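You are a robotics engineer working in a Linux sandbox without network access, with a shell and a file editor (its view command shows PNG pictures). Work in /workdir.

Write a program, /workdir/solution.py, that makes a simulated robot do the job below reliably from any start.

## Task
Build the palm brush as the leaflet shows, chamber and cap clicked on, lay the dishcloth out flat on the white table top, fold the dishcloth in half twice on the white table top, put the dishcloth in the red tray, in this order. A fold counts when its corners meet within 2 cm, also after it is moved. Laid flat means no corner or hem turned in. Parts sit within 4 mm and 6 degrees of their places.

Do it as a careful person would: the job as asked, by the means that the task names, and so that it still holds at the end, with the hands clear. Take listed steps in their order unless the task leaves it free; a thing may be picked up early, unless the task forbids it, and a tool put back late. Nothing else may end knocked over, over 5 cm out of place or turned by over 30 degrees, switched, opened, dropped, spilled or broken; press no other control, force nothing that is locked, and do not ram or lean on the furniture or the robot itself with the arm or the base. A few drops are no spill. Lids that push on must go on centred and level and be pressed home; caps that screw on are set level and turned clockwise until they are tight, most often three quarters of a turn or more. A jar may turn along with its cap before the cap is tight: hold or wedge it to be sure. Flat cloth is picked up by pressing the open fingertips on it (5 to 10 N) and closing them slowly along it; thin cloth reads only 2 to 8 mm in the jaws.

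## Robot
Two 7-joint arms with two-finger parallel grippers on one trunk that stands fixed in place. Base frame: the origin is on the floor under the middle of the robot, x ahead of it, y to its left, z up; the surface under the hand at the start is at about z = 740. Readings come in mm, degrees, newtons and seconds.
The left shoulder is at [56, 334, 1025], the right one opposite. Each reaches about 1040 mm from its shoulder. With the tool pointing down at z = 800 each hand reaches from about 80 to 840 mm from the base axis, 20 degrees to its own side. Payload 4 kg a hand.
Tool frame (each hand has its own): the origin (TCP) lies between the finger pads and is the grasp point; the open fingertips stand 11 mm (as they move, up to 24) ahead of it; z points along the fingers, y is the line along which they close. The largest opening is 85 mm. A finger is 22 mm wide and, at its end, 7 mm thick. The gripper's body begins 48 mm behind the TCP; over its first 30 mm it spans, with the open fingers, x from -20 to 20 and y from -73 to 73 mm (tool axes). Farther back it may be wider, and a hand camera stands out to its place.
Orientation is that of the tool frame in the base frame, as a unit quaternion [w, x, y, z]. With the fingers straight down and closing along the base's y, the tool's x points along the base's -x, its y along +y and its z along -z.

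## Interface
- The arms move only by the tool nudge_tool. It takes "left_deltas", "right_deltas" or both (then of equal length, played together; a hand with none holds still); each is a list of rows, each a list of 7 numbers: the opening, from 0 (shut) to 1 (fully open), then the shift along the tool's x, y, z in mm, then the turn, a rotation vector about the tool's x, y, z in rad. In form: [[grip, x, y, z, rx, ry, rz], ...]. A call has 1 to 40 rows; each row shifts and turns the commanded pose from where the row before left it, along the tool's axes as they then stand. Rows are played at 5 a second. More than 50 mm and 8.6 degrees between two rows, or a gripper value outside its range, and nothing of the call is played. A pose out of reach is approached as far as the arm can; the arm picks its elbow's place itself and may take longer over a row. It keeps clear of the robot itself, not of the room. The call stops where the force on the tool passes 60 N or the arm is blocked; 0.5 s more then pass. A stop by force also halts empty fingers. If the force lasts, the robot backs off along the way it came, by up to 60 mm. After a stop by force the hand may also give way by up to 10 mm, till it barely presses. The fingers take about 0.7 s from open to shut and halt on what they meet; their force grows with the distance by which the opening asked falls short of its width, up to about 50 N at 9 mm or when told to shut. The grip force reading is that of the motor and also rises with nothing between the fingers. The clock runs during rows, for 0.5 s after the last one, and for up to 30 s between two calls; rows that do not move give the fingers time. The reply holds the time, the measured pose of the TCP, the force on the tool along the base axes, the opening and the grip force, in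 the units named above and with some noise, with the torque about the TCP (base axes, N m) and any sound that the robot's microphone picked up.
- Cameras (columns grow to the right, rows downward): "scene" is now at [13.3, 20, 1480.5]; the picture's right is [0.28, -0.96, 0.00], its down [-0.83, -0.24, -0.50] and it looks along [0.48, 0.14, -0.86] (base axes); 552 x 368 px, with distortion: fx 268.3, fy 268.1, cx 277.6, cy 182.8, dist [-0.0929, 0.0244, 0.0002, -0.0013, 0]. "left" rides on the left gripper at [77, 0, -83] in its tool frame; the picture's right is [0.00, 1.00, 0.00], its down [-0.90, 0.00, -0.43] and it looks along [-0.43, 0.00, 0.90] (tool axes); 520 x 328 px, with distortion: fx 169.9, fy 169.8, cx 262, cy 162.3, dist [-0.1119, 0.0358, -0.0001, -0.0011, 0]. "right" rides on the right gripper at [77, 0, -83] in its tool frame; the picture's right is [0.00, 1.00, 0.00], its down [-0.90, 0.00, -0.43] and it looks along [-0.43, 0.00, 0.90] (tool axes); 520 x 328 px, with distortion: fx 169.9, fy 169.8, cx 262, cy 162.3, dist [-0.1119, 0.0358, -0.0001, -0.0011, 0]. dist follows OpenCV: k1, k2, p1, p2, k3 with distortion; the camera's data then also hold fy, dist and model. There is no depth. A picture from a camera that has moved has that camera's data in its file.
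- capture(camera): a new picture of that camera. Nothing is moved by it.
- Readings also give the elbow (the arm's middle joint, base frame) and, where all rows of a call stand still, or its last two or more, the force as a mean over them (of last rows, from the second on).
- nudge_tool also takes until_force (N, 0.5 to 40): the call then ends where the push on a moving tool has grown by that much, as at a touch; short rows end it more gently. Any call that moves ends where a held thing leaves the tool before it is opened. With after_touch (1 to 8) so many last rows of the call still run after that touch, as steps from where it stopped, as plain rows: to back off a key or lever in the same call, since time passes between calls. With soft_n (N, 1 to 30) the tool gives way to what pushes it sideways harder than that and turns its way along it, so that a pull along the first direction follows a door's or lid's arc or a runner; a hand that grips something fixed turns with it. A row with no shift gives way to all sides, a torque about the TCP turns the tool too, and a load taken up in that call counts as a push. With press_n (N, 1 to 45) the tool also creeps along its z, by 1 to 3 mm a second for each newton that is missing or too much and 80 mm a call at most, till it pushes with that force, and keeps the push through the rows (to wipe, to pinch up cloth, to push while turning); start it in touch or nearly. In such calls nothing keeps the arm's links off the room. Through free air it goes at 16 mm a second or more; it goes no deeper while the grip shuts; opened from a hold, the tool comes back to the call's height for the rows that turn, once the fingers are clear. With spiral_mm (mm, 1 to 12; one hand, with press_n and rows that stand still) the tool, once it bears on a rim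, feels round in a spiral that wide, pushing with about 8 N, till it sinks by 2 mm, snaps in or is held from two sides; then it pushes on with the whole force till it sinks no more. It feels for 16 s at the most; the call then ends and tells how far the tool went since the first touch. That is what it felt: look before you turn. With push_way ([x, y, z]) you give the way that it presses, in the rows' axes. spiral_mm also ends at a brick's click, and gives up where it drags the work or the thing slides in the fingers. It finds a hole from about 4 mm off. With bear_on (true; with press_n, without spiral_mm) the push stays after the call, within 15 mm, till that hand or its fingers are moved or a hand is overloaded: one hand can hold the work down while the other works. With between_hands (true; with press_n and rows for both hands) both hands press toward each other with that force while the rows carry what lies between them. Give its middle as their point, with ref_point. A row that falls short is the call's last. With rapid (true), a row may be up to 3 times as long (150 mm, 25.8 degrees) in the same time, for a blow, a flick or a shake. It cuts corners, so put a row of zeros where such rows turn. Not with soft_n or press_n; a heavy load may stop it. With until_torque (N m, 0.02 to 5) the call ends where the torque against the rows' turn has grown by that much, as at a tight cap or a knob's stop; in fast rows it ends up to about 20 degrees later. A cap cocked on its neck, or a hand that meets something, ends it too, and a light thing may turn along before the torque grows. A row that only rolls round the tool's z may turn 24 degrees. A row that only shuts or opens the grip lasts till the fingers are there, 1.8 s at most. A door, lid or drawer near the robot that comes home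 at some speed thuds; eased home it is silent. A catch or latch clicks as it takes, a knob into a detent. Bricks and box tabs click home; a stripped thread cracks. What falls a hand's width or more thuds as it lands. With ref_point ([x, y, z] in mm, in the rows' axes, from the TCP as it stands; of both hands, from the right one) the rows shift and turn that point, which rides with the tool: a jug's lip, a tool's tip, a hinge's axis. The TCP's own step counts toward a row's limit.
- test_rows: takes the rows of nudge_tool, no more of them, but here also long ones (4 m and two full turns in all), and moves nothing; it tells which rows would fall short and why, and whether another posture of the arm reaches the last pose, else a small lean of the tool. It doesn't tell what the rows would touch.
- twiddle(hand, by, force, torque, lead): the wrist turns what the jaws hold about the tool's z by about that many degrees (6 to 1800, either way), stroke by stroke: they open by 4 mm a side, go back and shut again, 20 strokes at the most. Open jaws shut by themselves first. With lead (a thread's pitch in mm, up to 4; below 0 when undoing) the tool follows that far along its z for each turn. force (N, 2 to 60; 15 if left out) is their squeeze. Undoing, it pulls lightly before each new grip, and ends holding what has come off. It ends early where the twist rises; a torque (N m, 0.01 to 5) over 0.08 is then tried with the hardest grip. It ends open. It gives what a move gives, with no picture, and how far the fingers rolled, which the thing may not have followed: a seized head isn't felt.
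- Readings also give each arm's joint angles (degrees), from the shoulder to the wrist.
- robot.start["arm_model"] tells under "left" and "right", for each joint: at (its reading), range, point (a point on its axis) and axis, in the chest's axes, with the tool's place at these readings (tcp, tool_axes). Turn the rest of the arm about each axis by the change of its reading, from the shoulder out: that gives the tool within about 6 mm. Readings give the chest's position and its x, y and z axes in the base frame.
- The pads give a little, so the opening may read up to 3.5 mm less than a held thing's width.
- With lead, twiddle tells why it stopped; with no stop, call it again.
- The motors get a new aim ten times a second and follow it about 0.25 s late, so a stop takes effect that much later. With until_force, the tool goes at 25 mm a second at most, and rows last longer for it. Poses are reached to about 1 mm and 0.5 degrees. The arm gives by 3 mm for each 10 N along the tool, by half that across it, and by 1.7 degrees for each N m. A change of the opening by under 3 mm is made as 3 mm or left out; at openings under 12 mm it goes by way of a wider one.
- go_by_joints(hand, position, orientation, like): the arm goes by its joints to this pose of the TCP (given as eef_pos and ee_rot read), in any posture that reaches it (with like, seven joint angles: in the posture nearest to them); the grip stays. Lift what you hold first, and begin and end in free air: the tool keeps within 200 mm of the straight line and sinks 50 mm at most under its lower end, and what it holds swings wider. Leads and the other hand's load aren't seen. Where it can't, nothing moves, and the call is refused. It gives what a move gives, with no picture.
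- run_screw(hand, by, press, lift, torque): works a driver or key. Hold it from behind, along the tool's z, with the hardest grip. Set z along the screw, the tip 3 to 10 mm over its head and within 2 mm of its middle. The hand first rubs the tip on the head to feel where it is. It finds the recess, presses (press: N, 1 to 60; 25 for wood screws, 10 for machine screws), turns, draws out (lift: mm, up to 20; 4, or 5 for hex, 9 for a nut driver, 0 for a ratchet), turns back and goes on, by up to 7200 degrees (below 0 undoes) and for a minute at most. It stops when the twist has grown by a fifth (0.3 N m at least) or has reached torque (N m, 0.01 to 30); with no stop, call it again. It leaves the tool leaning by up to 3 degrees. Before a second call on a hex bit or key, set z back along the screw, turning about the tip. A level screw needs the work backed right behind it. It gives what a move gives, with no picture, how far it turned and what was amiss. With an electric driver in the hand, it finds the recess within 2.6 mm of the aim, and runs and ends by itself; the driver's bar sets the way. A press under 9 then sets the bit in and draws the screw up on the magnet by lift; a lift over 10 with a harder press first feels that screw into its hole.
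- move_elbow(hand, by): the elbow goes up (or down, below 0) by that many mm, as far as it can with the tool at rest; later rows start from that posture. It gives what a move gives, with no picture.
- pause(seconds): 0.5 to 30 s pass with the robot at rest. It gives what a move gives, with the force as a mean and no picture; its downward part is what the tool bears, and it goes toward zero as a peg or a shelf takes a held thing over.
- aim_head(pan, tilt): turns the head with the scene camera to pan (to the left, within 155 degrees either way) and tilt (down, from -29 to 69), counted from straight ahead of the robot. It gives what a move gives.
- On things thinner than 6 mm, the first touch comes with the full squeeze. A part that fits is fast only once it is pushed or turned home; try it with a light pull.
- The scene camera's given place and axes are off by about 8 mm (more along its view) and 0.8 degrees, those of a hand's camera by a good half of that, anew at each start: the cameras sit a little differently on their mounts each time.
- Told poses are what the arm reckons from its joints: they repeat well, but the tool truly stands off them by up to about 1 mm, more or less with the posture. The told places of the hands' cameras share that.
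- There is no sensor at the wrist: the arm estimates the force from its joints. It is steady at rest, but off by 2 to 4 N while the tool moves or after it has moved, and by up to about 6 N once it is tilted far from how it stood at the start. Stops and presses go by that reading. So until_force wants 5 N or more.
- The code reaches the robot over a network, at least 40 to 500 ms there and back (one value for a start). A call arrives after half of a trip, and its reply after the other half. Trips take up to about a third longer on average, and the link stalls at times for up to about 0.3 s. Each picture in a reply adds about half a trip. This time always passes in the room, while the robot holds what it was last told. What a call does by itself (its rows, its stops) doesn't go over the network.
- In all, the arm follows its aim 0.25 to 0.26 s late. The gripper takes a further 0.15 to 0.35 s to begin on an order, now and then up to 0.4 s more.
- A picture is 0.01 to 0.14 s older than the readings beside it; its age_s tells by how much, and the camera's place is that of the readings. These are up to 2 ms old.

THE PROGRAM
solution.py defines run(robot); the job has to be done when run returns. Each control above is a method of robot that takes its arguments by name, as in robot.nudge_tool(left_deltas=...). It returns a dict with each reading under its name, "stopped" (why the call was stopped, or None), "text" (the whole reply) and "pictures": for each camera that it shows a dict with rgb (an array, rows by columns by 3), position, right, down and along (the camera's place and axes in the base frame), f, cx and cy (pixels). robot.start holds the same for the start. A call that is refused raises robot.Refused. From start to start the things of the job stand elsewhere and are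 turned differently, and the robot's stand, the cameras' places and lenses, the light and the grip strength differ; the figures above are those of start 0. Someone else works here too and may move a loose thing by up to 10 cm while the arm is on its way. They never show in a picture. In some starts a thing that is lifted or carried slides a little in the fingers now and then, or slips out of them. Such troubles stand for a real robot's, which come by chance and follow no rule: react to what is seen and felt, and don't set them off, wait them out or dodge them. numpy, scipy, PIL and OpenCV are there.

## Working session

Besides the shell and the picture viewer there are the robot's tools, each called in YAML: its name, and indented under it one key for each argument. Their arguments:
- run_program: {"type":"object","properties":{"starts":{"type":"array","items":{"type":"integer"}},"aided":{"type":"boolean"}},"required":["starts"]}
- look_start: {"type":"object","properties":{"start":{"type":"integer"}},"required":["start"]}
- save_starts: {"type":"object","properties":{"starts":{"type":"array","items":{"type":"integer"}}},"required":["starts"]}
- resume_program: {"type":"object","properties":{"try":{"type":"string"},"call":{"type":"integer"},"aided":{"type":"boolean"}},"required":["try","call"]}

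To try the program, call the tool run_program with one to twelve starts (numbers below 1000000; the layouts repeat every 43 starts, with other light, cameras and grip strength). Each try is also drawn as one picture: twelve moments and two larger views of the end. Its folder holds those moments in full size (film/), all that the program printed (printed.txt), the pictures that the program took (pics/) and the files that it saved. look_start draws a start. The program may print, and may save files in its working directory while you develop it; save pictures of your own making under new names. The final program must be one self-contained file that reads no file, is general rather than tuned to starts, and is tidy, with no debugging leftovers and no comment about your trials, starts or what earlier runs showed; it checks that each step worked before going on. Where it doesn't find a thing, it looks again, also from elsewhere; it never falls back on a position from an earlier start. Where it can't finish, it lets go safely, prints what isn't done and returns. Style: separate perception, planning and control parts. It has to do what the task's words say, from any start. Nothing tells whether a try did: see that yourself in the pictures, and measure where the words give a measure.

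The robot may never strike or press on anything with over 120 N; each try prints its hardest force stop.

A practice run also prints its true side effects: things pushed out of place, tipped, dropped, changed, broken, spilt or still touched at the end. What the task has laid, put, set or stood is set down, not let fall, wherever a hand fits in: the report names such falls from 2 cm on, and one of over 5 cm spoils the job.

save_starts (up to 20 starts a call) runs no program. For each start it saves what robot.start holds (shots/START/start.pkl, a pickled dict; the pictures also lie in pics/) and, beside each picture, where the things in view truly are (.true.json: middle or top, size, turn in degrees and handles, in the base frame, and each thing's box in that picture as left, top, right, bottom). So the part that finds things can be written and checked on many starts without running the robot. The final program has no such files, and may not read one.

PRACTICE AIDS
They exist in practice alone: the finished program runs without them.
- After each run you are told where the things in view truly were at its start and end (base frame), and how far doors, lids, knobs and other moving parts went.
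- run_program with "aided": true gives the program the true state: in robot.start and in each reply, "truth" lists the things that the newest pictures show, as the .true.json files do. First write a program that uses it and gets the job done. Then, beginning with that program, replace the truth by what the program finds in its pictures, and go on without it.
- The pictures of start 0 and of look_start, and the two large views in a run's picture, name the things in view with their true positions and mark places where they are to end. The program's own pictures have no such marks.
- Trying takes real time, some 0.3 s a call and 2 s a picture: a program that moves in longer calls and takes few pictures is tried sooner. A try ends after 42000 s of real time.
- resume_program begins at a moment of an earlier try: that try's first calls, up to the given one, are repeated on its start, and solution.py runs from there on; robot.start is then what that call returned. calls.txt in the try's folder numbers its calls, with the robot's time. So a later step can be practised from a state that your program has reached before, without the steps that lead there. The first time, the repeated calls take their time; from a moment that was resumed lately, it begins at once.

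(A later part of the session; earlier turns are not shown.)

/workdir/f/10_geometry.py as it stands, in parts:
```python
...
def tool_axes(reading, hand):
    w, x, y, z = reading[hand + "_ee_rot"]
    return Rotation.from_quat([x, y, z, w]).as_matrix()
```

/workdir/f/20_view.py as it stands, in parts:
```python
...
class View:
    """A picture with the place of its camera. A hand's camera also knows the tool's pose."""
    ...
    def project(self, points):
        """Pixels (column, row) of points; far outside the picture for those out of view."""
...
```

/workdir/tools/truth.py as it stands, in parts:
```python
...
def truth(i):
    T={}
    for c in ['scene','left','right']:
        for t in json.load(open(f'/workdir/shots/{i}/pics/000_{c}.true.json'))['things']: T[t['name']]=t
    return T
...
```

run_program:
  starts: [4,5,6,7,8,9,14,24]
  aided: true

```text
start 4: the program ran to its end; ended at 76 s after 52 calls; force stops 0; side effects: none; picture: runs/058_start4/film.png
truly, at the start (base frame, mm): drip dish middle [580.0, -78.0, 756.0], turned 168.0 degrees; drain grid middle [572.0, 119.0, 748.0], turned -139.0 degrees; bristle head middle [613.0, 254.0, 758.0], turned -154.0 degrees; soap chamber middle [456.0, 232.0, 759.0], turned -48.0 degrees; push cap middle [675.0, 97.0, 750.0], turned 93.0 degrees; dishcloth middle [600.0, -263.0, 759.0], its own corners [[546.0, -235.0, 741.0], [556.0, -335.0, 741.0], [715.0, -317.0, 742.0], [617.0, -139.0, 763.0]], 30% lying open; white table top top [610.0, 150.0, 740.0], turned 90.0 degrees; set tray top [358.0, 70.0, 744.0], turned -93.0 degrees; red tray middle [358.0, 70.0, 754.0], turned -93.0 degrees; sandal soap middle [455.0, 315.0, 749.0], turned -81.0 degrees; rose soap middle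 [370.0, 315.0, 749.0], turned -95.0 degrees; sampler box right side middle [422.0, 414.0, 741.0], turned to -0.0 degrees (shut 90.0, open 0.0); sampler box right back ear middle [511.0, 414.0, 741.0], turned to 0.0 degrees (shut 90.0, open 0.0); sampler box right front ear middle [332.0, 414.0, 741.0], turned to -0.0 degrees (shut 90.0, open 0.0)
truly, at the end (base frame, mm): drip dish middle [580.0, -78.0, 756.0], turned 168.0 degrees; drain grid middle [572.0, 119.0, 748.0], turned -139.0 degrees; bristle head middle [613.0, 254.0, 758.0], turned -154.0 degrees; soap chamber middle [456.0, 232.0, 759.0], turned -48.0 degrees; push cap middle [675.0, 97.0, 750.0], turned 93.0 degrees; dishcloth middle [600.0, -263.0, 759.0], its own corners [[546.0, -235.0, 741.0], [556.0, -335.0, 741.0], [715.0, -317.0, 742.0], [617.0, -139.0, 763.0]], 30% lying open; white table top top [610.0, 150.0, 740.0], turned 90.0 degrees; set tray top [358.0, 70.0, 744.0], turned -93.0 degrees; sampler box front wall middle [333.0, 520.0, 741.0], turned to -0.0 degrees (shut 90.0, open 0.0); sampler box wall top middle [305.0, 520.0, 741.0], turned to -0.0 degrees (shut 90.0, open 0.0); sampler box inner wall middle [277.0, 520.0, 741.0], turned to -0.0 degrees (shut 90.0, open 0.0); sampler box middle [422.0, 520.0, 741.0], turned -90.0 degrees; sampler box right front ear middle [332.0, 414.0, 741.0], turned to -0.0 degrees (shut 90.0, open 0.0); sampler box left front ear middle [332.0, 626.0, 741.0], turned to -0.0 degrees (shut 90.0, open 0.0); sampler box right side middle [422.0, 414.0, 741.0], turned to -0.0 degrees (shut 90.0, open 0.0); sampler box left side middle [422.0, 626.0, 741.0], turned to -0.0 degrees (shut 90.0, open 0.0)
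truly, parts that move: sampler box right side turns from 90 (shut) to 0 (open) degrees: -0 at the start, -0 to -0 on the way, -0 at the end; sampler box right back ear turns from 90 (shut) to 0 (open) degrees: 0 at the start, 0 to 0 on the way, 0 at the end; sampler box right front ear turns from 90 (shut) to 0 (open) degrees: -0 at the start, -0 to -0 on the way, -0 at the end; sampler box front wall turns from 90 (shut) to 0 (open) degrees: -0 at the start, -0 to -0 on the way, -0 at the end; sampler box wall top turns from 90 (shut) to 0 (open) degrees: -0 at the start, -0 to -0 on the way, -0 at the end; sampler box inner wall turns from 90 (shut) to 0 (open) degrees: -0 at the start, -0 to -0 on the way, -0 at the end; sampler box left front ear turns from 90 (shut) to 0 (open) degrees: -0 at the start, -0 to -0 on the way, -0 at the end; sampler box left side turns from 90 (shut) to 0 (open) degrees: -0 at the start, -0 to -0 on the way, -0 at the end
76.0

start 5: the program ran to its end; ended at 58 s after 52 calls; force stops 0; side effects: none; picture: runs/058_start5/film.png
truly, at the start (base frame, mm): drip dish middle [553.0, 116.0, 756.0], turned -101.0 degrees; drain grid middle [591.0, 211.0, 748.0], turned -179.0 degrees; bristle head middle [672.0, 175.0, 758.0], turned -65.0 degrees; soap chamber middle [583.0, 7.0, 759.0], turned 68.0 degrees; push cap middle [537.0, 334.0, 750.0], turned -26.0 degrees; dishcloth middle [536.0, -182.0, 761.0], its own corners [[492.0, -155.0, 741.0], [514.0, -251.0, 744.0], [612.0, -216.0, 741.0], [598.0, -61.0, 754.0]], 26% lying open; white table top top [610.0, 250.0, 740.0], turned 90.0 degrees; set tray top [354.0, 182.0, 744.0], turned -86.0 degrees; sandal soap middle [455.0, 415.0, 749.0],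 turned -81.0 degrees; rose soap middle [370.0, 415.0, 749.0], turned -95.0 degrees; sampler box right back ear middle [511.0, 514.0, 741.0], turned to 0.0 degrees (shut 90.0, open 0.0); sampler box right side middle [422.0, 514.0, 741.0], turned to -0.0 degrees (shut 90.0, open 0.0); sampler box right lid wing middle [598.0, 525.0, 741.0], turned to 0.0 degrees (shut 90.0, open 0.0); sampler box right front ear middle [332.0, 514.0, 741.0], turned to -0.0 degrees (shut 90.0, open 0.0); sampler box back wall middle [512.0, 620.0, 741.0], turned to -0.0 degrees (shut 90.0, open 0.0); red tray middle [354.0, 182.0, 754.0], turned -86.0 degrees
truly, at the end (base frame, mm): drip dish middle [553.0, 116.0, 756.0], turned -101.0 degrees; drain grid middle [591.0, 211.0, 748.0], turned -179.0 degrees; bristle head middle [672.0, 175.0, 758.0], turned -65.0 degrees; soap chamber middle [583.0, 7.0, 759.0], turned 68.0 degrees; push cap middle [537.0, 334.0, 750.0], turned -26.0 degrees; dishcloth middle [536.0, -182.0, 761.0], its own corners [[492.0, -155.0, 741.0], [514.0, -251.0, 744.0], [612.0, -216.0, 741.0], [598.0, -61.0, 754.0]], 26% lying open; white table top top [610.0, 250.0, 740.0], turned 90.0 degrees; set tray top [354.0, 182.0, 744.0], turned -86.0 degrees; sampler box right front ear middle [332.0, 514.0, 741.0], turned to -0.0 degrees (shut 90.0, open 0.0); rose soap middle [370.0, 415.0, 749.0], turned -95.0 degrees; sampler box right side middle [422.0, 514.0, 741.0], turned to -0.0 degrees (shut 90.0, open 0.0); sampler box front wall middle [333.0, 620.0, 741.0], turned to -0.0 degrees (shut 90.0, open 0.0); sampler box wall top middle [305.0, 620.0, 741.0], turned to -0.0 degrees (shut 90.0, open 0.0); sampler box inner wall middle [278.0, 620.0, 741.0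], turned to -0.0 degrees (shut 90.0, open 0.0); sampler box middle [422.0, 620.0, 741.0], turned -90.0 degrees; sandal soap middle [455.0, 415.0, 749.0], turned -81.0 degrees
truly, parts that move: sampler box right back ear turns from 90 (shut) to 0 (open) degrees: 0 at the start, 0 to 0 on the way, 0 at the end; sampler box right side turns from 90 (shut) to 0 (open) degrees: -0 at the start, -0 to -0 on the way, -0 at the end; sampler box right lid wing turns from 90 (shut) to 0 (open) degrees: 0 at the start, 0 to 0 on the way, 0 at the end; sampler box right front ear turns from 90 (shut) to 0 (open) degrees: -0 at the start, -0 to -0 on the way, -0 at the end; sampler box back wall turns from 90 (shut) to 0 (open) degrees: -0 at the start, -0 to -0 on the way, -0 at the end; sampler box front wall turns from 90 (shut) to 0 (open) degrees: -0 at the start, -0 to -0 on the way, -0 at the end; sampler box wall top turns from 90 (shut) to 0 (open) degrees: -0 at the start, -0 to -0 on the way, -0 at the end; sampler box inner wall turns from 90 (shut) to 0 (open) degrees: -0 at the start, -0 to -0 on the way, -0 at the end
58.1

start 6: the program ran to its end; ended at 75 s after 52 calls; force stops 0; side effects: none; picture: runs/058_start6/film.png
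truly, at the start (base frame, mm): drip dish middle [670.0, 124.0, 756.0], turned -28.0 degrees; drain grid middle [777.0, 288.0, 748.0], turned 8.0 degrees; bristle head middle [672.0, 340.0, 758.0], turned 23.0 degrees; soap chamber middle [653.0, 22.0, 759.0], turned -91.0 degrees; push cap middle [701.0, 224.0, 750.0], turned 121.0 degrees; dishcloth middle [645.0, -237.0, 761.0], its own corners [[599.0, -199.0, 741.0], [610.0, -298.0, 741.0], [732.0, -310.0, 741.0], [660.0, -114.0, 741.0]], 33% lying open; white table top top [710.0, 200.0, 740.0], turned 90.0 degrees; set tray top [446.0, 104.0, 744.0], turned -85.0 degrees; rose soap middle [470.0, 365.0, 749.0], turned -95.0 degrees; sandal soap middle [555.0, 365.0, 749.0], turned -81.0 degrees; red tray middle [446.0, 104.0, 754.0], turned -85.0 degrees; sampler box right front ear middle [432.0, 464.0, 741.0], turned to -0.0 degrees (shut 90.0, open 0.0); sampler box right side middle [522.0, 464.0, 741.0], turned to -0.0 degrees (shut 90.0, open 0.0); sampler box right back ear middle [611.0, 464.0, 741.0], turned to 0.0 degrees (shut 90.0, open 0.0); sampler box front wall middle [433.0, 570.0, 741.0], turned to -0.0 degrees (shut 90.0, open 0.0); sampler box middle [522.0, 570.0, 741.0], turned -90.0 degrees
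truly, at the end (base frame, mm): drip dish middle [670.0, 124.0, 756.0], turned -28.0 degrees; drain grid middle [777.0, 288.0, 748.0], turned 8.0 degrees; bristle head middle [672.0, 340.0, 758.0], turned 23.0 degrees; soap chamber middle [653.0, 22.0, 759.0], turned -91.0 degrees; push cap middle [701.0, 224.0, 750.0], turned 121.0 degrees; dishcloth middle [645.0, -237.0, 761.0], its own corners [[599.0, -199.0, 741.0], [610.0, -298.0, 741.0], [732.0, -310.0, 741.0], [660.0, -114.0, 741.0]], 33% lying open; white table top top [710.0, 200.0, 740.0], turned 90.0 degrees; set tray top [446.0, 104.0, 744.0], turned -85.0 degrees; sampler box inner wall middle [377.0, 570.0, 741.0], turned to -0.0 degrees (shut 90.0, open 0.0); sampler box wall top middle [405.0, 570.0, 741.0], turned to -0.0 degrees (shut 90.0, open 0.0); sampler box front wall middle [433.0, 570.0, 741.0], turned to -0.0 degrees (shut 90.0, open 0.0); sampler box right front ear middle [432.0, 464.0, 741.0], turned to -0.0 degrees (shut 90.0, open 0.0); sampler box left front ear middle [432.0, 676.0, 741.0], turned to -0.0 degrees (shut 90.0, open 0.0); rose soap middle [470.0, 365.0, 749.0], turned -95.0 degrees; sampler box middle [522.0, 570.0, 741.0], turned -90.0 degrees; sampler box right side middle [522.0, 464.0, 741.0], turned to -0.0 degrees (shut 90.0, open 0.0)
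truly, parts that move: sampler box right front ear turns from 90 (shut) to 0 (open) degrees: -0 at the start, -0 to -0 on the way, -0 at the end; sampler box right side turns from 90 (shut) to 0 (open) degrees: -0 at the start, -0 to -0 on the way, -0 at the end; sampler box right back ear turns from 90 (shut) to 0 (open) degrees: 0 at the start, 0 to 0 on the way, 0 at the end; sampler box front wall turns from 90 (shut) to 0 (open) degrees: -0 at the start, -0 to -0 on the way, -0 at the end; sampler box inner wall turns from 90 (shut) to 0 (open) degrees: -0 at the start, -0 to -0 on the way, -0 at the end; sampler box wall top turns from 90 (shut) to 0 (open) degrees: -0 at the start, -0 to -0 on the way, -0 at the end; sampler box left front ear turns from 90 (shut) to 0 (open) degrees: -0 at the start, -0 to -0 on the way, -0 at the end; sampler box right lid wing turns from 90 (shut) to 0 (open) degrees: 0 at the start, 0 to 0 on the way, 0 at the end
75.2

start 7: the program ran to its end; ended at 65 s after 52 calls; force stops 0; side effects: none; picture: runs/058_start7/film.png
truly, at the start (base frame, mm): drip dish middle [537.0, -63.0, 756.0], turned 146.0 degrees; drain grid middle [649.0, 302.0, 748.0], turned -134.0 degrees; bristle head middle [510.0, 210.0, 758.0], turned 90.0 degrees; soap chamber middle [589.0, 201.0, 759.0], turned -138.0 degrees; push cap middle [681.0, 70.0, 750.0], turned 1.0 degrees; dishcloth middle [611.0, -288.0, 758.0], its own corners [[567.0, -252.0, 741.0], [554.0, -343.0, 741.0], [673.0, -333.0, 741.0], [633.0, -177.0, 741.0]], 30% lying open; white table top top [610.0, 150.0, 740.0], turned 90.0 degrees; set tray top [343.0, 69.0, 744.0], turned -90.0 degrees; sandal soap middle [455.0, 315.0, 749.0],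 turned -81.0 degrees; rose soap middle [370.0, 315.0, 749.0], turned -95.0 degrees; sampler box right back ear middle [511.0, 414.0, 741.0], turned to 0.0 degrees (shut 90.0, open 0.0); sampler box right lid wing middle [598.0, 425.0, 741.0], turned to 0.0 degrees (shut 90.0, open 0.0); sampler box right side middle [422.0, 414.0, 741.0], turned to -0.0 degrees (shut 90.0, open 0.0); red tray middle [343.0, 69.0, 754.0], turned -90.0 degrees; sampler box right front ear middle [332.0, 414.0, 741.0], turned to -0.0 degrees (shut 90.0, open 0.0); sampler box back wall middle [511.0, 520.0, 741.0], turned to -0.0 degrees (shut 90.0, open 0.0)
truly, at the end (base frame, mm): drip dish middle [537.0, -63.0, 756.0], turned 146.0 degrees; drain grid middle [649.0, 302.0, 748.0], turned -134.0 degrees; bristle head middle [510.0, 210.0, 758.0], turned 90.0 degrees; soap chamber middle [589.0, 201.0, 759.0], turned -138.0 degrees; push cap middle [681.0, 70.0, 750.0], turned 1.0 degrees; dishcloth middle [611.0, -288.0, 758.0], its own corners [[567.0, -252.0, 741.0], [554.0, -343.0, 741.0], [673.0, -333.0, 741.0], [633.0, -177.0, 741.0]], 30% lying open; white table top top [610.0, 150.0, 740.0], turned 90.0 degrees; set tray top [343.0, 69.0, 744.0], turned -90.0 degrees; sampler box front wall middle [333.0, 520.0, 741.0], turned to -0.0 degrees (shut 90.0, open 0.0); sampler box wall top middle [305.0, 520.0, 741.0], turned to -0.0 degrees (shut 90.0, open 0.0); sampler box inner wall middle [277.0, 520.0, 741.0], turned to -0.0 degrees (shut 90.0, open 0.0); sampler box middle [422.0, 520.0, 741.0], turned -90.0 degrees; sampler box right front ear middle [332.0, 414.0, 741.0], turned to -0.0 degrees (shut 90.0, open 0.0); sampler box left front ear middle [332.0, 626.0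, 741.0], turned to -0.0 degrees (shut 90.0, open 0.0); sampler box right side middle [422.0, 414.0, 741.0], turned to -0.0 degrees (shut 90.0, open 0.0); sampler box left side middle [422.0, 626.0, 741.0], turned to -0.0 degrees (shut 90.0, open 0.0)
truly, parts that move: sampler box right back ear turns from 90 (shut) to 0 (open) degrees: 0 at the start, 0 to 0 on the way, 0 at the end; sampler box right lid wing turns from 90 (shut) to 0 (open) degrees: 0 at the start, 0 to 0 on the way, 0 at the end; sampler box right side turns from 90 (shut) to 0 (open) degrees: -0 at the start, -0 to -0 on the way, -0 at the end; sampler box right front ear turns from 90 (shut) to 0 (open) degrees: -0 at the start, -0 to -0 on the way, -0 at the end; sampler box back wall turns from 90 (shut) to 0 (open) degrees: -0 at the start, -0 to -0 on the way, -0 at the end; sampler box front wall turns from 90 (shut) to 0 (open) degrees: -0 at the start, -0 to -0 on the way, -0 at the end; sampler box wall top turns from 90 (shut) to 0 (open) degrees: -0 at the start, -0 to -0 on the way, -0 at the end; sampler box inner wall turns from 90 (shut) to 0 (open) degrees: -0 at the start, -0 to -0 on the way, -0 at the end
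64.5

start 8: the program ran to its end; ended at 65 s after 52 calls; force stops 0; side effects: none; picture: runs/058_start8/film.png
truly, at the start (base frame, mm): drip dish middle [572.0, 84.0, 756.0], turned 46.0 degrees; drain grid middle [724.0, 136.0, 748.0], turned 85.0 degrees; bristle head middle [627.0, -40.0, 758.0], turned -145.0 degrees; soap chamber middle [473.0, -97.0, 759.0], turned -10.0 degrees; push cap middle [602.0, 301.0, 750.0], turned -128.0 degrees; dishcloth middle [569.0, -280.0, 762.0], its own corners [[532.0, -222.0, 741.0], [527.0, -336.0, 746.0], [654.0, -329.0, 741.0], [658.0, -180.0, 754.0]], 25% lying open; white table top top [610.0, 150.0, 740.0], turned 90.0 degrees; set tray top [344.0, 89.0, 744.0], turned -94.0 degrees; sandal soap middle [455.0, 315.0, 749.0], turned -81.0 degrees; rose soap middle [370.0, 315.0, 749.0], turned -95.0 degrees; red tray middle [344.0, 89.0, 754.0], turned -94.0 degrees; sampler box right side middle [422.0, 414.0, 741.0], turned to -0.0 degrees (shut 90.0, open 0.0); sampler box right front ear middle [332.0, 414.0, 741.0], turned to -0.0 degrees (shut 90.0, open 0.0); sampler box right back ear middle [511.0, 414.0, 741.0], turned to 0.0 degrees (shut 90.0, open 0.0)
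truly, at the end (base frame, mm): drip dish middle [572.0, 84.0, 756.0], turned 46.0 degrees; drain grid middle [724.0, 136.0, 748.0], turned 85.0 degrees; bristle head middle [627.0, -40.0, 758.0], turned -145.0 degrees; soap chamber middle [473.0, -97.0, 759.0], turned -10.0 degrees; push cap middle [602.0, 301.0, 750.0], turned -128.0 degrees; dishcloth middle [569.0, -280.0, 762.0], its own corners [[532.0, -222.0, 741.0], [527.0, -336.0, 746.0], [654.0, -329.0, 741.0], [658.0, -180.0, 754.0]], 25% lying open; white table top top [610.0, 150.0, 740.0], turned 90.0 degrees; set tray top [344.0, 89.0, 744.0], turned -94.0 degrees; sampler box front wall middle [333.0, 520.0, 741.0], turned to -0.0 degrees (shut 90.0, open 0.0); sampler box wall top middle [305.0, 520.0, 741.0], turned to -0.0 degrees (shut 90.0, open 0.0); sampler box inner wall middle [277.0, 520.0, 741.0], turned to -0.0 degrees (shut 90.0, open 0.0); sampler box middle [422.0, 520.0, 741.0], turned -90.0 degrees; sampler box right front ear middle [332.0, 414.0, 741.0], turned to -0.0 degrees (shut 90.0, open 0.0); sampler box left front ear middle [332.0, 626.0, 741.0], turned to -0.0 degrees (shut 90.0, open 0.0); sampler box right side middle [422.0, 414.0, 741.0], turned to -0.0 degrees (shut 90.0, open 0.0); sampler box left side middle [422.0, 626.0, 741.0], turned to -0.0 degrees (shut 90.0, open 0.0)
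truly, parts that move: sampler box right side turns from 90 (shut) to 0 (open) degrees: -0 at the start, -0 to -0 on the way, -0 at the end; sampler box right front ear turns from 90 (shut) to 0 (open) degrees: -0 at the start, -0 to -0 on the way, -0 at the end; sampler box right back ear turns from 90 (shut) to 0 (open) degrees: 0 at the start, 0 to 0 on the way, 0 at the end; sampler box front wall turns from 90 (shut) to 0 (open) degrees: -0 at the start, -0 to -0 on the way, -0 at the end; sampler box wall top turns from 90 (shut) to 0 (open) degrees: -0 at the start, -0 to -0 on the way, -0 at the end; sampler box inner wall turns from 90 (shut) to 0 (open) degrees: -0 at the start, -0 to -0 on the way, -0 at the end; sampler box left front ear turns from 90 (shut) to 0 (open) degrees: -0 at the start, -0 to -0 on the way, -0 at the end; sampler box left side turns from 90 (shut) to 0 (open) degrees: -0 at the start, -0 to -0 on the way, -0 at the end
64.9

start 9: the program crashed; ended at 36 s after 33 calls; force stops 0; side effects: none; picture: runs/058_start9/film.png
truly, at the start (base frame, mm): drip dish middle [614.0, -40.0, 756.0], turned 76.0 degrees; drain grid middle [642.0, 222.0, 748.0], turned 97.0 degrees; bristle head middle [611.0, 124.0, 758.0], turned 105.0 degrees; soap chamber middle [739.0, 132.0, 759.0], turned -103.0 degrees; push cap middle [746.0, 49.0, 750.0], turned 151.0 degrees; dishcloth middle [647.0, -297.0, 758.0], its own corners [[606.0, -280.0, 741.0], [617.0, -375.0, 741.0], [792.0, -356.0, 742.0], [681.0, -155.0, 741.0]], 39% lying open; white table top top [660.0, 150.0, 740.0], turned 90.0 degrees; set tray top [396.0, 110.0, 744.0], turned -90.0 degrees; sandal soap middle [505.0, 315.0, 749.0], turned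 -81.0 degrees; rose soap middle [420.0, 315.0, 749.0], turned -95.0 degrees; red tray middle [396.0, 110.0, 754.0], turned -90.0 degrees; sampler box right side middle [472.0, 414.0, 741.0], turned to -0.0 degrees (shut 90.0, open 0.0); sampler box right back ear middle [561.0, 414.0, 741.0], turned to 0.0 degrees (shut 90.0, open 0.0); sampler box right front ear middle [382.0, 414.0, 741.0], turned to -0.0 degrees (shut 90.0, open 0.0); sampler box right lid wing middle [648.0, 425.0, 741.0], turned to 0.0 degrees (shut 90.0, open 0.0); sampler box middle [472.0, 520.0, 741.0], turned -90.0 degrees
truly, at the end (base frame, mm): drip dish middle [614.0, -40.0, 756.0], turned 76.0 degrees; drain grid middle [642.0, 222.0, 748.0], turned 97.0 degrees; bristle head middle [611.0, 124.0, 758.0], turned 105.0 degrees; soap chamber middle [739.0, 132.0, 759.0], turned -103.0 degrees; push cap middle [746.0, 49.0, 750.0], turned 151.0 degrees; dishcloth middle [647.0, -297.0, 758.0], its own corners [[606.0, -280.0, 741.0], [617.0, -375.0, 741.0], [792.0, -356.0, 742.0], [681.0, -155.0, 741.0]], 39% lying open; white table top top [660.0, 150.0, 740.0], turned 90.0 degrees; set tray top [396.0, 110.0, 744.0], turned -90.0 degrees; brush leaflet middle [948.0, 25.0, 873.0], turned -96.0 degrees; red tray middle [396.0, 110.0, 754.0], turned -90.0 degrees; sandal soap middle [505.0, 315.0, 749.0], turned -81.0 degrees; sampler box right lid wing middle [648.0, 425.0, 741.0], turned to 0.0 degrees (shut 90.0, open 0.0); sweeper cover middle [630.0, -680.0, 757.0], turned -90.0 degrees
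truly, parts that move: sampler box right side turns from 90 (shut) to 0 (open) degrees: -0 at the start, -0 to -0 on the way, -0 at the end; sampler box right back ear turns from 90 (shut) to 0 (open) degrees: 0 at the start, 0 to 0 on the way, 0 at the end; sampler box right front ear turns from 90 (shut) to 0 (open) degrees: -0 at the start, -0 to -0 on the way, -0 at the end; sampler box right lid wing turns from 90 (shut) to 0 (open) degrees: 0 at the start, 0 to 0 on the way, 0 at the end; sampler box inner wall turns from 90 (shut) to 0 (open) degrees: -0 at the start, -0 to -0 on the way, -0 at the end; sampler box wall top turns from 90 (shut) to 0 (open) degrees: -0 at the start, -0 to -0 on the way, -0 at the end; sampler box front wall turns from 90 (shut) to 0 (open) degrees: -0 at the start, -0 to -0 on the way, -0 at the end; sampler box left front ear turns from 90 (shut) to 0 (open) degrees: -0 at the start, -0 to -0 on the way, -0 at the end
  ! 36.3 ['left hand out of reach, approached as far as the arm can: row 2 (row 2: joint 4 at its end (1 is at the shoulder); short by 47.0 mm and 0.0 degrees)']
Traceback (most recent call last):
  File "solution.py", line 379, in run
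    A.travel({h:A.pose(h).tip_at(980)}); A.travel({h:park[h]})
    ~~~~~~~~^^^^^^^^^^^^^^^^^^^^^^^^^^^
  File "solution.py", line 318, in travel
    self.move(*way, step=60.0, turn=16.0, rapid=True)
    ~~~~~~~~~^^^^^^^^^^^^^^^^^^^^^^^^^^^^^^^^^^^^^^^^
  File "solution.py", line 314, in move
    raise Trouble(f"a move ended early ({reason})")
<run_path>.Trouble: a move ended early (out of reach)

start 14: the program ran to its end; ended at 69 s after 52 calls; force stops 0; side effects: none; picture: runs/058_start14/film.png
truly, at the start (base frame, mm): drip dish middle [567.0, -60.0, 756.0], turned -49.0 degrees; drain grid middle [581.0, 264.0, 748.0], turned 173.0 degrees; bristle head middle [557.0, 49.0, 758.0], turned -153.0 degrees; soap chamber middle [694.0, 265.0, 759.0], turned 155.0 degrees; push cap middle [642.0, 45.0, 750.0], turned 15.0 degrees; dishcloth middle [592.0, -280.0, 758.0], its own corners [[551.0, -240.0, 743.0], [530.0, -334.0, 743.0], [692.0, -393.0, 741.0], [642.0, -161.0, 741.0]], 36% lying open; white table top top [610.0, 150.0, 740.0], turned 90.0 degrees; set tray top [368.0, 86.0, 744.0], turned -104.0 degrees; sandal soap middle [455.0, 315.0, 749.0], turned -81.0 degrees; rose soap middle [370.0, 315.0, 749.0], turned -95.0 degrees; sampler box right back ear middle [511.0, 414.0, 741.0], turned to 0.0 degrees (shut 90.0, open 0.0); sampler box right side middle [422.0, 414.0, 741.0], turned to -0.0 degrees (shut 90.0, open 0.0); sampler box right front ear middle [332.0, 414.0, 741.0], turned to -0.0 degrees (shut 90.0, open 0.0); sampler box right lid wing middle [598.0, 425.0, 741.0], turned to 0.0 degrees (shut 90.0, open 0.0); red tray middle [368.0, 86.0, 754.0], turned -104.0 degrees; sampler box back wall middle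 [512.0, 520.0, 741.0], turned to -0.0 degrees (shut 90.0, open 0.0)
truly, at the end (base frame, mm): drip dish middle [567.0, -60.0, 756.0], turned -49.0 degrees; drain grid middle [581.0, 264.0, 748.0], turned 173.0 degrees; bristle head middle [557.0, 49.0, 758.0], turned -153.0 degrees; soap chamber middle [694.0, 265.0, 759.0], turned 155.0 degrees; push cap middle [642.0, 45.0, 750.0], turned 15.0 degrees; dishcloth middle [592.0, -280.0, 758.0], its own corners [[551.0, -240.0, 743.0], [530.0, -334.0, 743.0], [692.0, -393.0, 741.0], [642.0, -161.0, 741.0]], 36% lying open; white table top top [610.0, 150.0, 740.0], turned 90.0 degrees; set tray top [368.0, 86.0, 744.0], turned -104.0 degrees; sampler box front wall middle [333.0, 520.0, 741.0], turned to -0.0 degrees (shut 90.0, open 0.0); sampler box wall top middle [305.0, 520.0, 741.0], turned to -0.0 degrees (shut 90.0, open 0.0); sampler box inner wall middle [278.0, 520.0, 741.0], turned to -0.0 degrees (shut 90.0, open 0.0); sampler box middle [422.0, 520.0, 741.0], turned -90.0 degrees; sampler box right front ear middle [332.0, 414.0, 741.0], turned to -0.0 degrees (shut 90.0, open 0.0); sampler box left front ear middle [332.0, 626.0, 741.0], turned to -0.0 degrees (shut 90.0, open 0.0); sampler box right side middle [422.0, 414.0, 741.0], turned to -0.0 degrees (shut 90.0, open 0.0); sampler box left side middle [422.0, 626.0, 741.0], turned to -0.0 degrees (shut 90.0, open 0.0)
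truly, parts that move: sampler box right back ear turns from 90 (shut) to 0 (open) degrees: 0 at the start, 0 to 0 on the way, 0 at the end; sampler box right side turns from 90 (shut) to 0 (open) degrees: -0 at the start, -0 to -0 on the way, -0 at the end; sampler box right front ear turns from 90 (shut) to 0 (open) degrees: -0 at the start, -0 to -0 on the way, -0 at the end; sampler box right lid wing turns from 90 (shut) to 0 (open) degrees: 0 at the start, 0 to 0 on the way, 0 at the end; sampler box back wall turns from 90 (shut) to 0 (open) degrees: -0 at the start, -0 to -0 on the way, -0 at the end; sampler box front wall turns from 90 (shut) to 0 (open) degrees: -0 at the start, -0 to -0 on the way, -0 at the end; sampler box wall top turns from 90 (shut) to 0 (open) degrees: -0 at the start, -0 to -0 on the way, -0 at the end; sampler box inner wall turns from 90 (shut) to 0 (open) degrees: -0 at the start, -0 to -0 on the way, -0 at the end
69.1

start 24: the program ran to its end; ended at 62 s after 52 calls; force stops 0; side effects: none; picture: runs/058_start24/film.png
truly, at the start (base frame, mm): drip dish middle [664.0, -18.0, 756.0], turned -145.0 degrees; drain grid middle [770.0, 142.0, 748.0], turned -13.0 degrees; bristle head middle [624.0, 108.0, 758.0], turned -137.0 degrees; soap chamber middle [615.0, 238.0, 759.0], turned -61.0 degrees; push cap middle [570.0, -61.0, 750.0], turned 135.0 degrees; dishcloth middle [623.0, -292.0, 759.0], its own corners [[588.0, -248.0, 741.0], [575.0, -349.0, 741.0], [675.0, -337.0, 741.0], [622.0, -191.0, 743.0]], 29% lying open; white table top top [660.0, 150.0, 740.0], turned 90.0 degrees; set tray top [400.0, 53.0, 744.0], turned -104.0 degrees; red tray middle [400.0, 53.0, 754.0], turned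 -104.0 degrees; rose soap middle [420.0, 315.0, 749.0], turned -95.0 degrees; sandal soap middle [505.0, 315.0, 749.0], turned -81.0 degrees; sampler box right side middle [472.0, 414.0, 741.0], turned to -0.0 degrees (shut 90.0, open 0.0); sampler box right front ear middle [382.0, 414.0, 741.0], turned to -0.0 degrees (shut 90.0, open 0.0); sampler box right back ear middle [561.0, 414.0, 741.0], turned to 0.0 degrees (shut 90.0, open 0.0)
truly, at the end (base frame, mm): drip dish middle [664.0, -18.0, 756.0], turned -145.0 degrees; drain grid middle [770.0, 142.0, 748.0], turned -13.0 degrees; bristle head middle [624.0, 108.0, 758.0], turned -137.0 degrees; soap chamber middle [615.0, 238.0, 759.0], turned -61.0 degrees; push cap middle [570.0, -61.0, 750.0], turned 135.0 degrees; dishcloth middle [623.0, -292.0, 759.0], its own corners [[588.0, -248.0, 741.0], [575.0, -349.0, 741.0], [675.0, -337.0, 741.0], [622.0, -191.0, 743.0]], 29% lying open; white table top top [660.0, 150.0, 740.0], turned 90.0 degrees; set tray top [400.0, 53.0, 744.0], turned -104.0 degrees; sampler box inner wall middle [327.0, 520.0, 741.0], turned to -0.0 degrees (shut 90.0, open 0.0); sampler box wall top middle [355.0, 520.0, 741.0], turned to -0.0 degrees (shut 90.0, open 0.0); sampler box front wall middle [383.0, 520.0, 741.0], turned to -0.0 degrees (shut 90.0, open 0.0); sampler box right front ear middle [382.0, 414.0, 741.0], turned to -0.0 degrees (shut 90.0, open 0.0); sampler box left front ear middle [382.0, 626.0, 741.0], turned to -0.0 degrees (shut 90.0, open 0.0); sampler box middle [472.0, 520.0, 741.0], turned -90.0 degrees; sampler box right side middle [472.0, 414.0, 741.0], turned to -0.0 degrees (shut 90.0, open 0.0); sampler box left side middle [472.0, 626.0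, 741.0], turned to -0.0 degrees (shut 90.0, open 0.0)
truly, parts that move: sampler box right side turns from 90 (shut) to 0 (open) degrees: -0 at the start, -0 to -0 on the way, -0 at the end; sampler box right front ear turns from 90 (shut) to 0 (open) degrees: -0 at the start, -0 to -0 on the way, -0 at the end; sampler box right back ear turns from 90 (shut) to 0 (open) degrees: 0 at the start, 0 to 0 on the way, 0 at the end; sampler box inner wall turns from 90 (shut) to 0 (open) degrees: -0 at the start, -0 to -0 on the way, -0 at the end; sampler box wall top turns from 90 (shut) to 0 (open) degrees: -0 at the start, -0 to -0 on the way, -0 at the end; sampler box front wall turns from 90 (shut) to 0 (open) degrees: -0 at the start, -0 to -0 on the way, -0 at the end; sampler box left front ear turns from 90 (shut) to 0 (open) degrees: -0 at the start, -0 to -0 on the way, -0 at the end; sampler box left side turns from 90 (shut) to 0 (open) degrees: -0 at the start, -0 to -0 on the way, -0 at the end
62.0
```

```bash
cd /workdir
cat > tools/lib.py <<'E'
import glob,pickle,sys,numpy as np,cv2,math
exec('\n'.join(open(f).read() for f in sorted(glob.glob('/workdir/f/*.py'))))
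def load(f,err=None):
    d=pickle.load(open(f,'rb')); c=d['cam']
    v=View(d['pic'],mount_error=err) if c=='scene' else View(d['pic'],np.array(d['read'][c+'_eef_pos']),tool_axes(d['read'],c),err)
    v.truth=d['truth']; v.cam=c; v.file=f; v.read=d['read']; return v
def G(p): return sorted(glob.glob('/workdir/runs/'+p))
def sheet(ims,cols,scale=1,out='/workdir/v/a.png'):
    h=max(i.shape[0] for i in ims); w=max(i.shape[1] for i in ims); rows=-(-len(ims)//cols)
    S=np.zeros((rows*h,cols*w,3),np.uint8)
    for k,i in enumerate(ims):
        i=np.clip(i,0,255).astype(np.uint8)
        if i.ndim==2: i=np.dstack([i]*3)
        S[k//cols*h:k//cols*h+i.shape[0],k%cols*w:k%cols*w+i.shape[1]]=i
    cv2.imwrite(out,cv2.resize(S[:,:,::-1],None,fx=scale,fy=scale,interpolation=cv2.INTER_AREA if scale<1 else cv2.INTER_CUBIC))
def crop(v,P,r,z=3):
    u=v.project(np.array(P,float)); im=cv2.getRectSubPix(v.rgb,(2*r,2*r),(float(u[0]),float(u[1]))); return cv2.resize(im,None,fx=z,fy=z,interpolation=cv2.INTER_CUBIC)
E
python - <<'E'
exec(open('tools/lib.py').read())
sheet([load(f).rgb for f in G('058_start[456]/v*over*')]+[load(f).rgb for f in G('058_start4/v*tray_left*')]+[load(f).rgb for f in G('058_start[56]/v*dishcloth*')],3,1)
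ims=[]
for s in (4,6,14):
  for n in ('drip dish','drain grid','bristle head','soap chamber','push cap'):
    f=G(f'058_start{s}/v*{n.replace(" ","-")}*')
    if len(f)>1: v=load(f[1]); ims.append(crop(v,v.truth[n]['centre'],60,3))
sheet(ims,5,1,'v/b.png')
E
```

```text
(no output)
```

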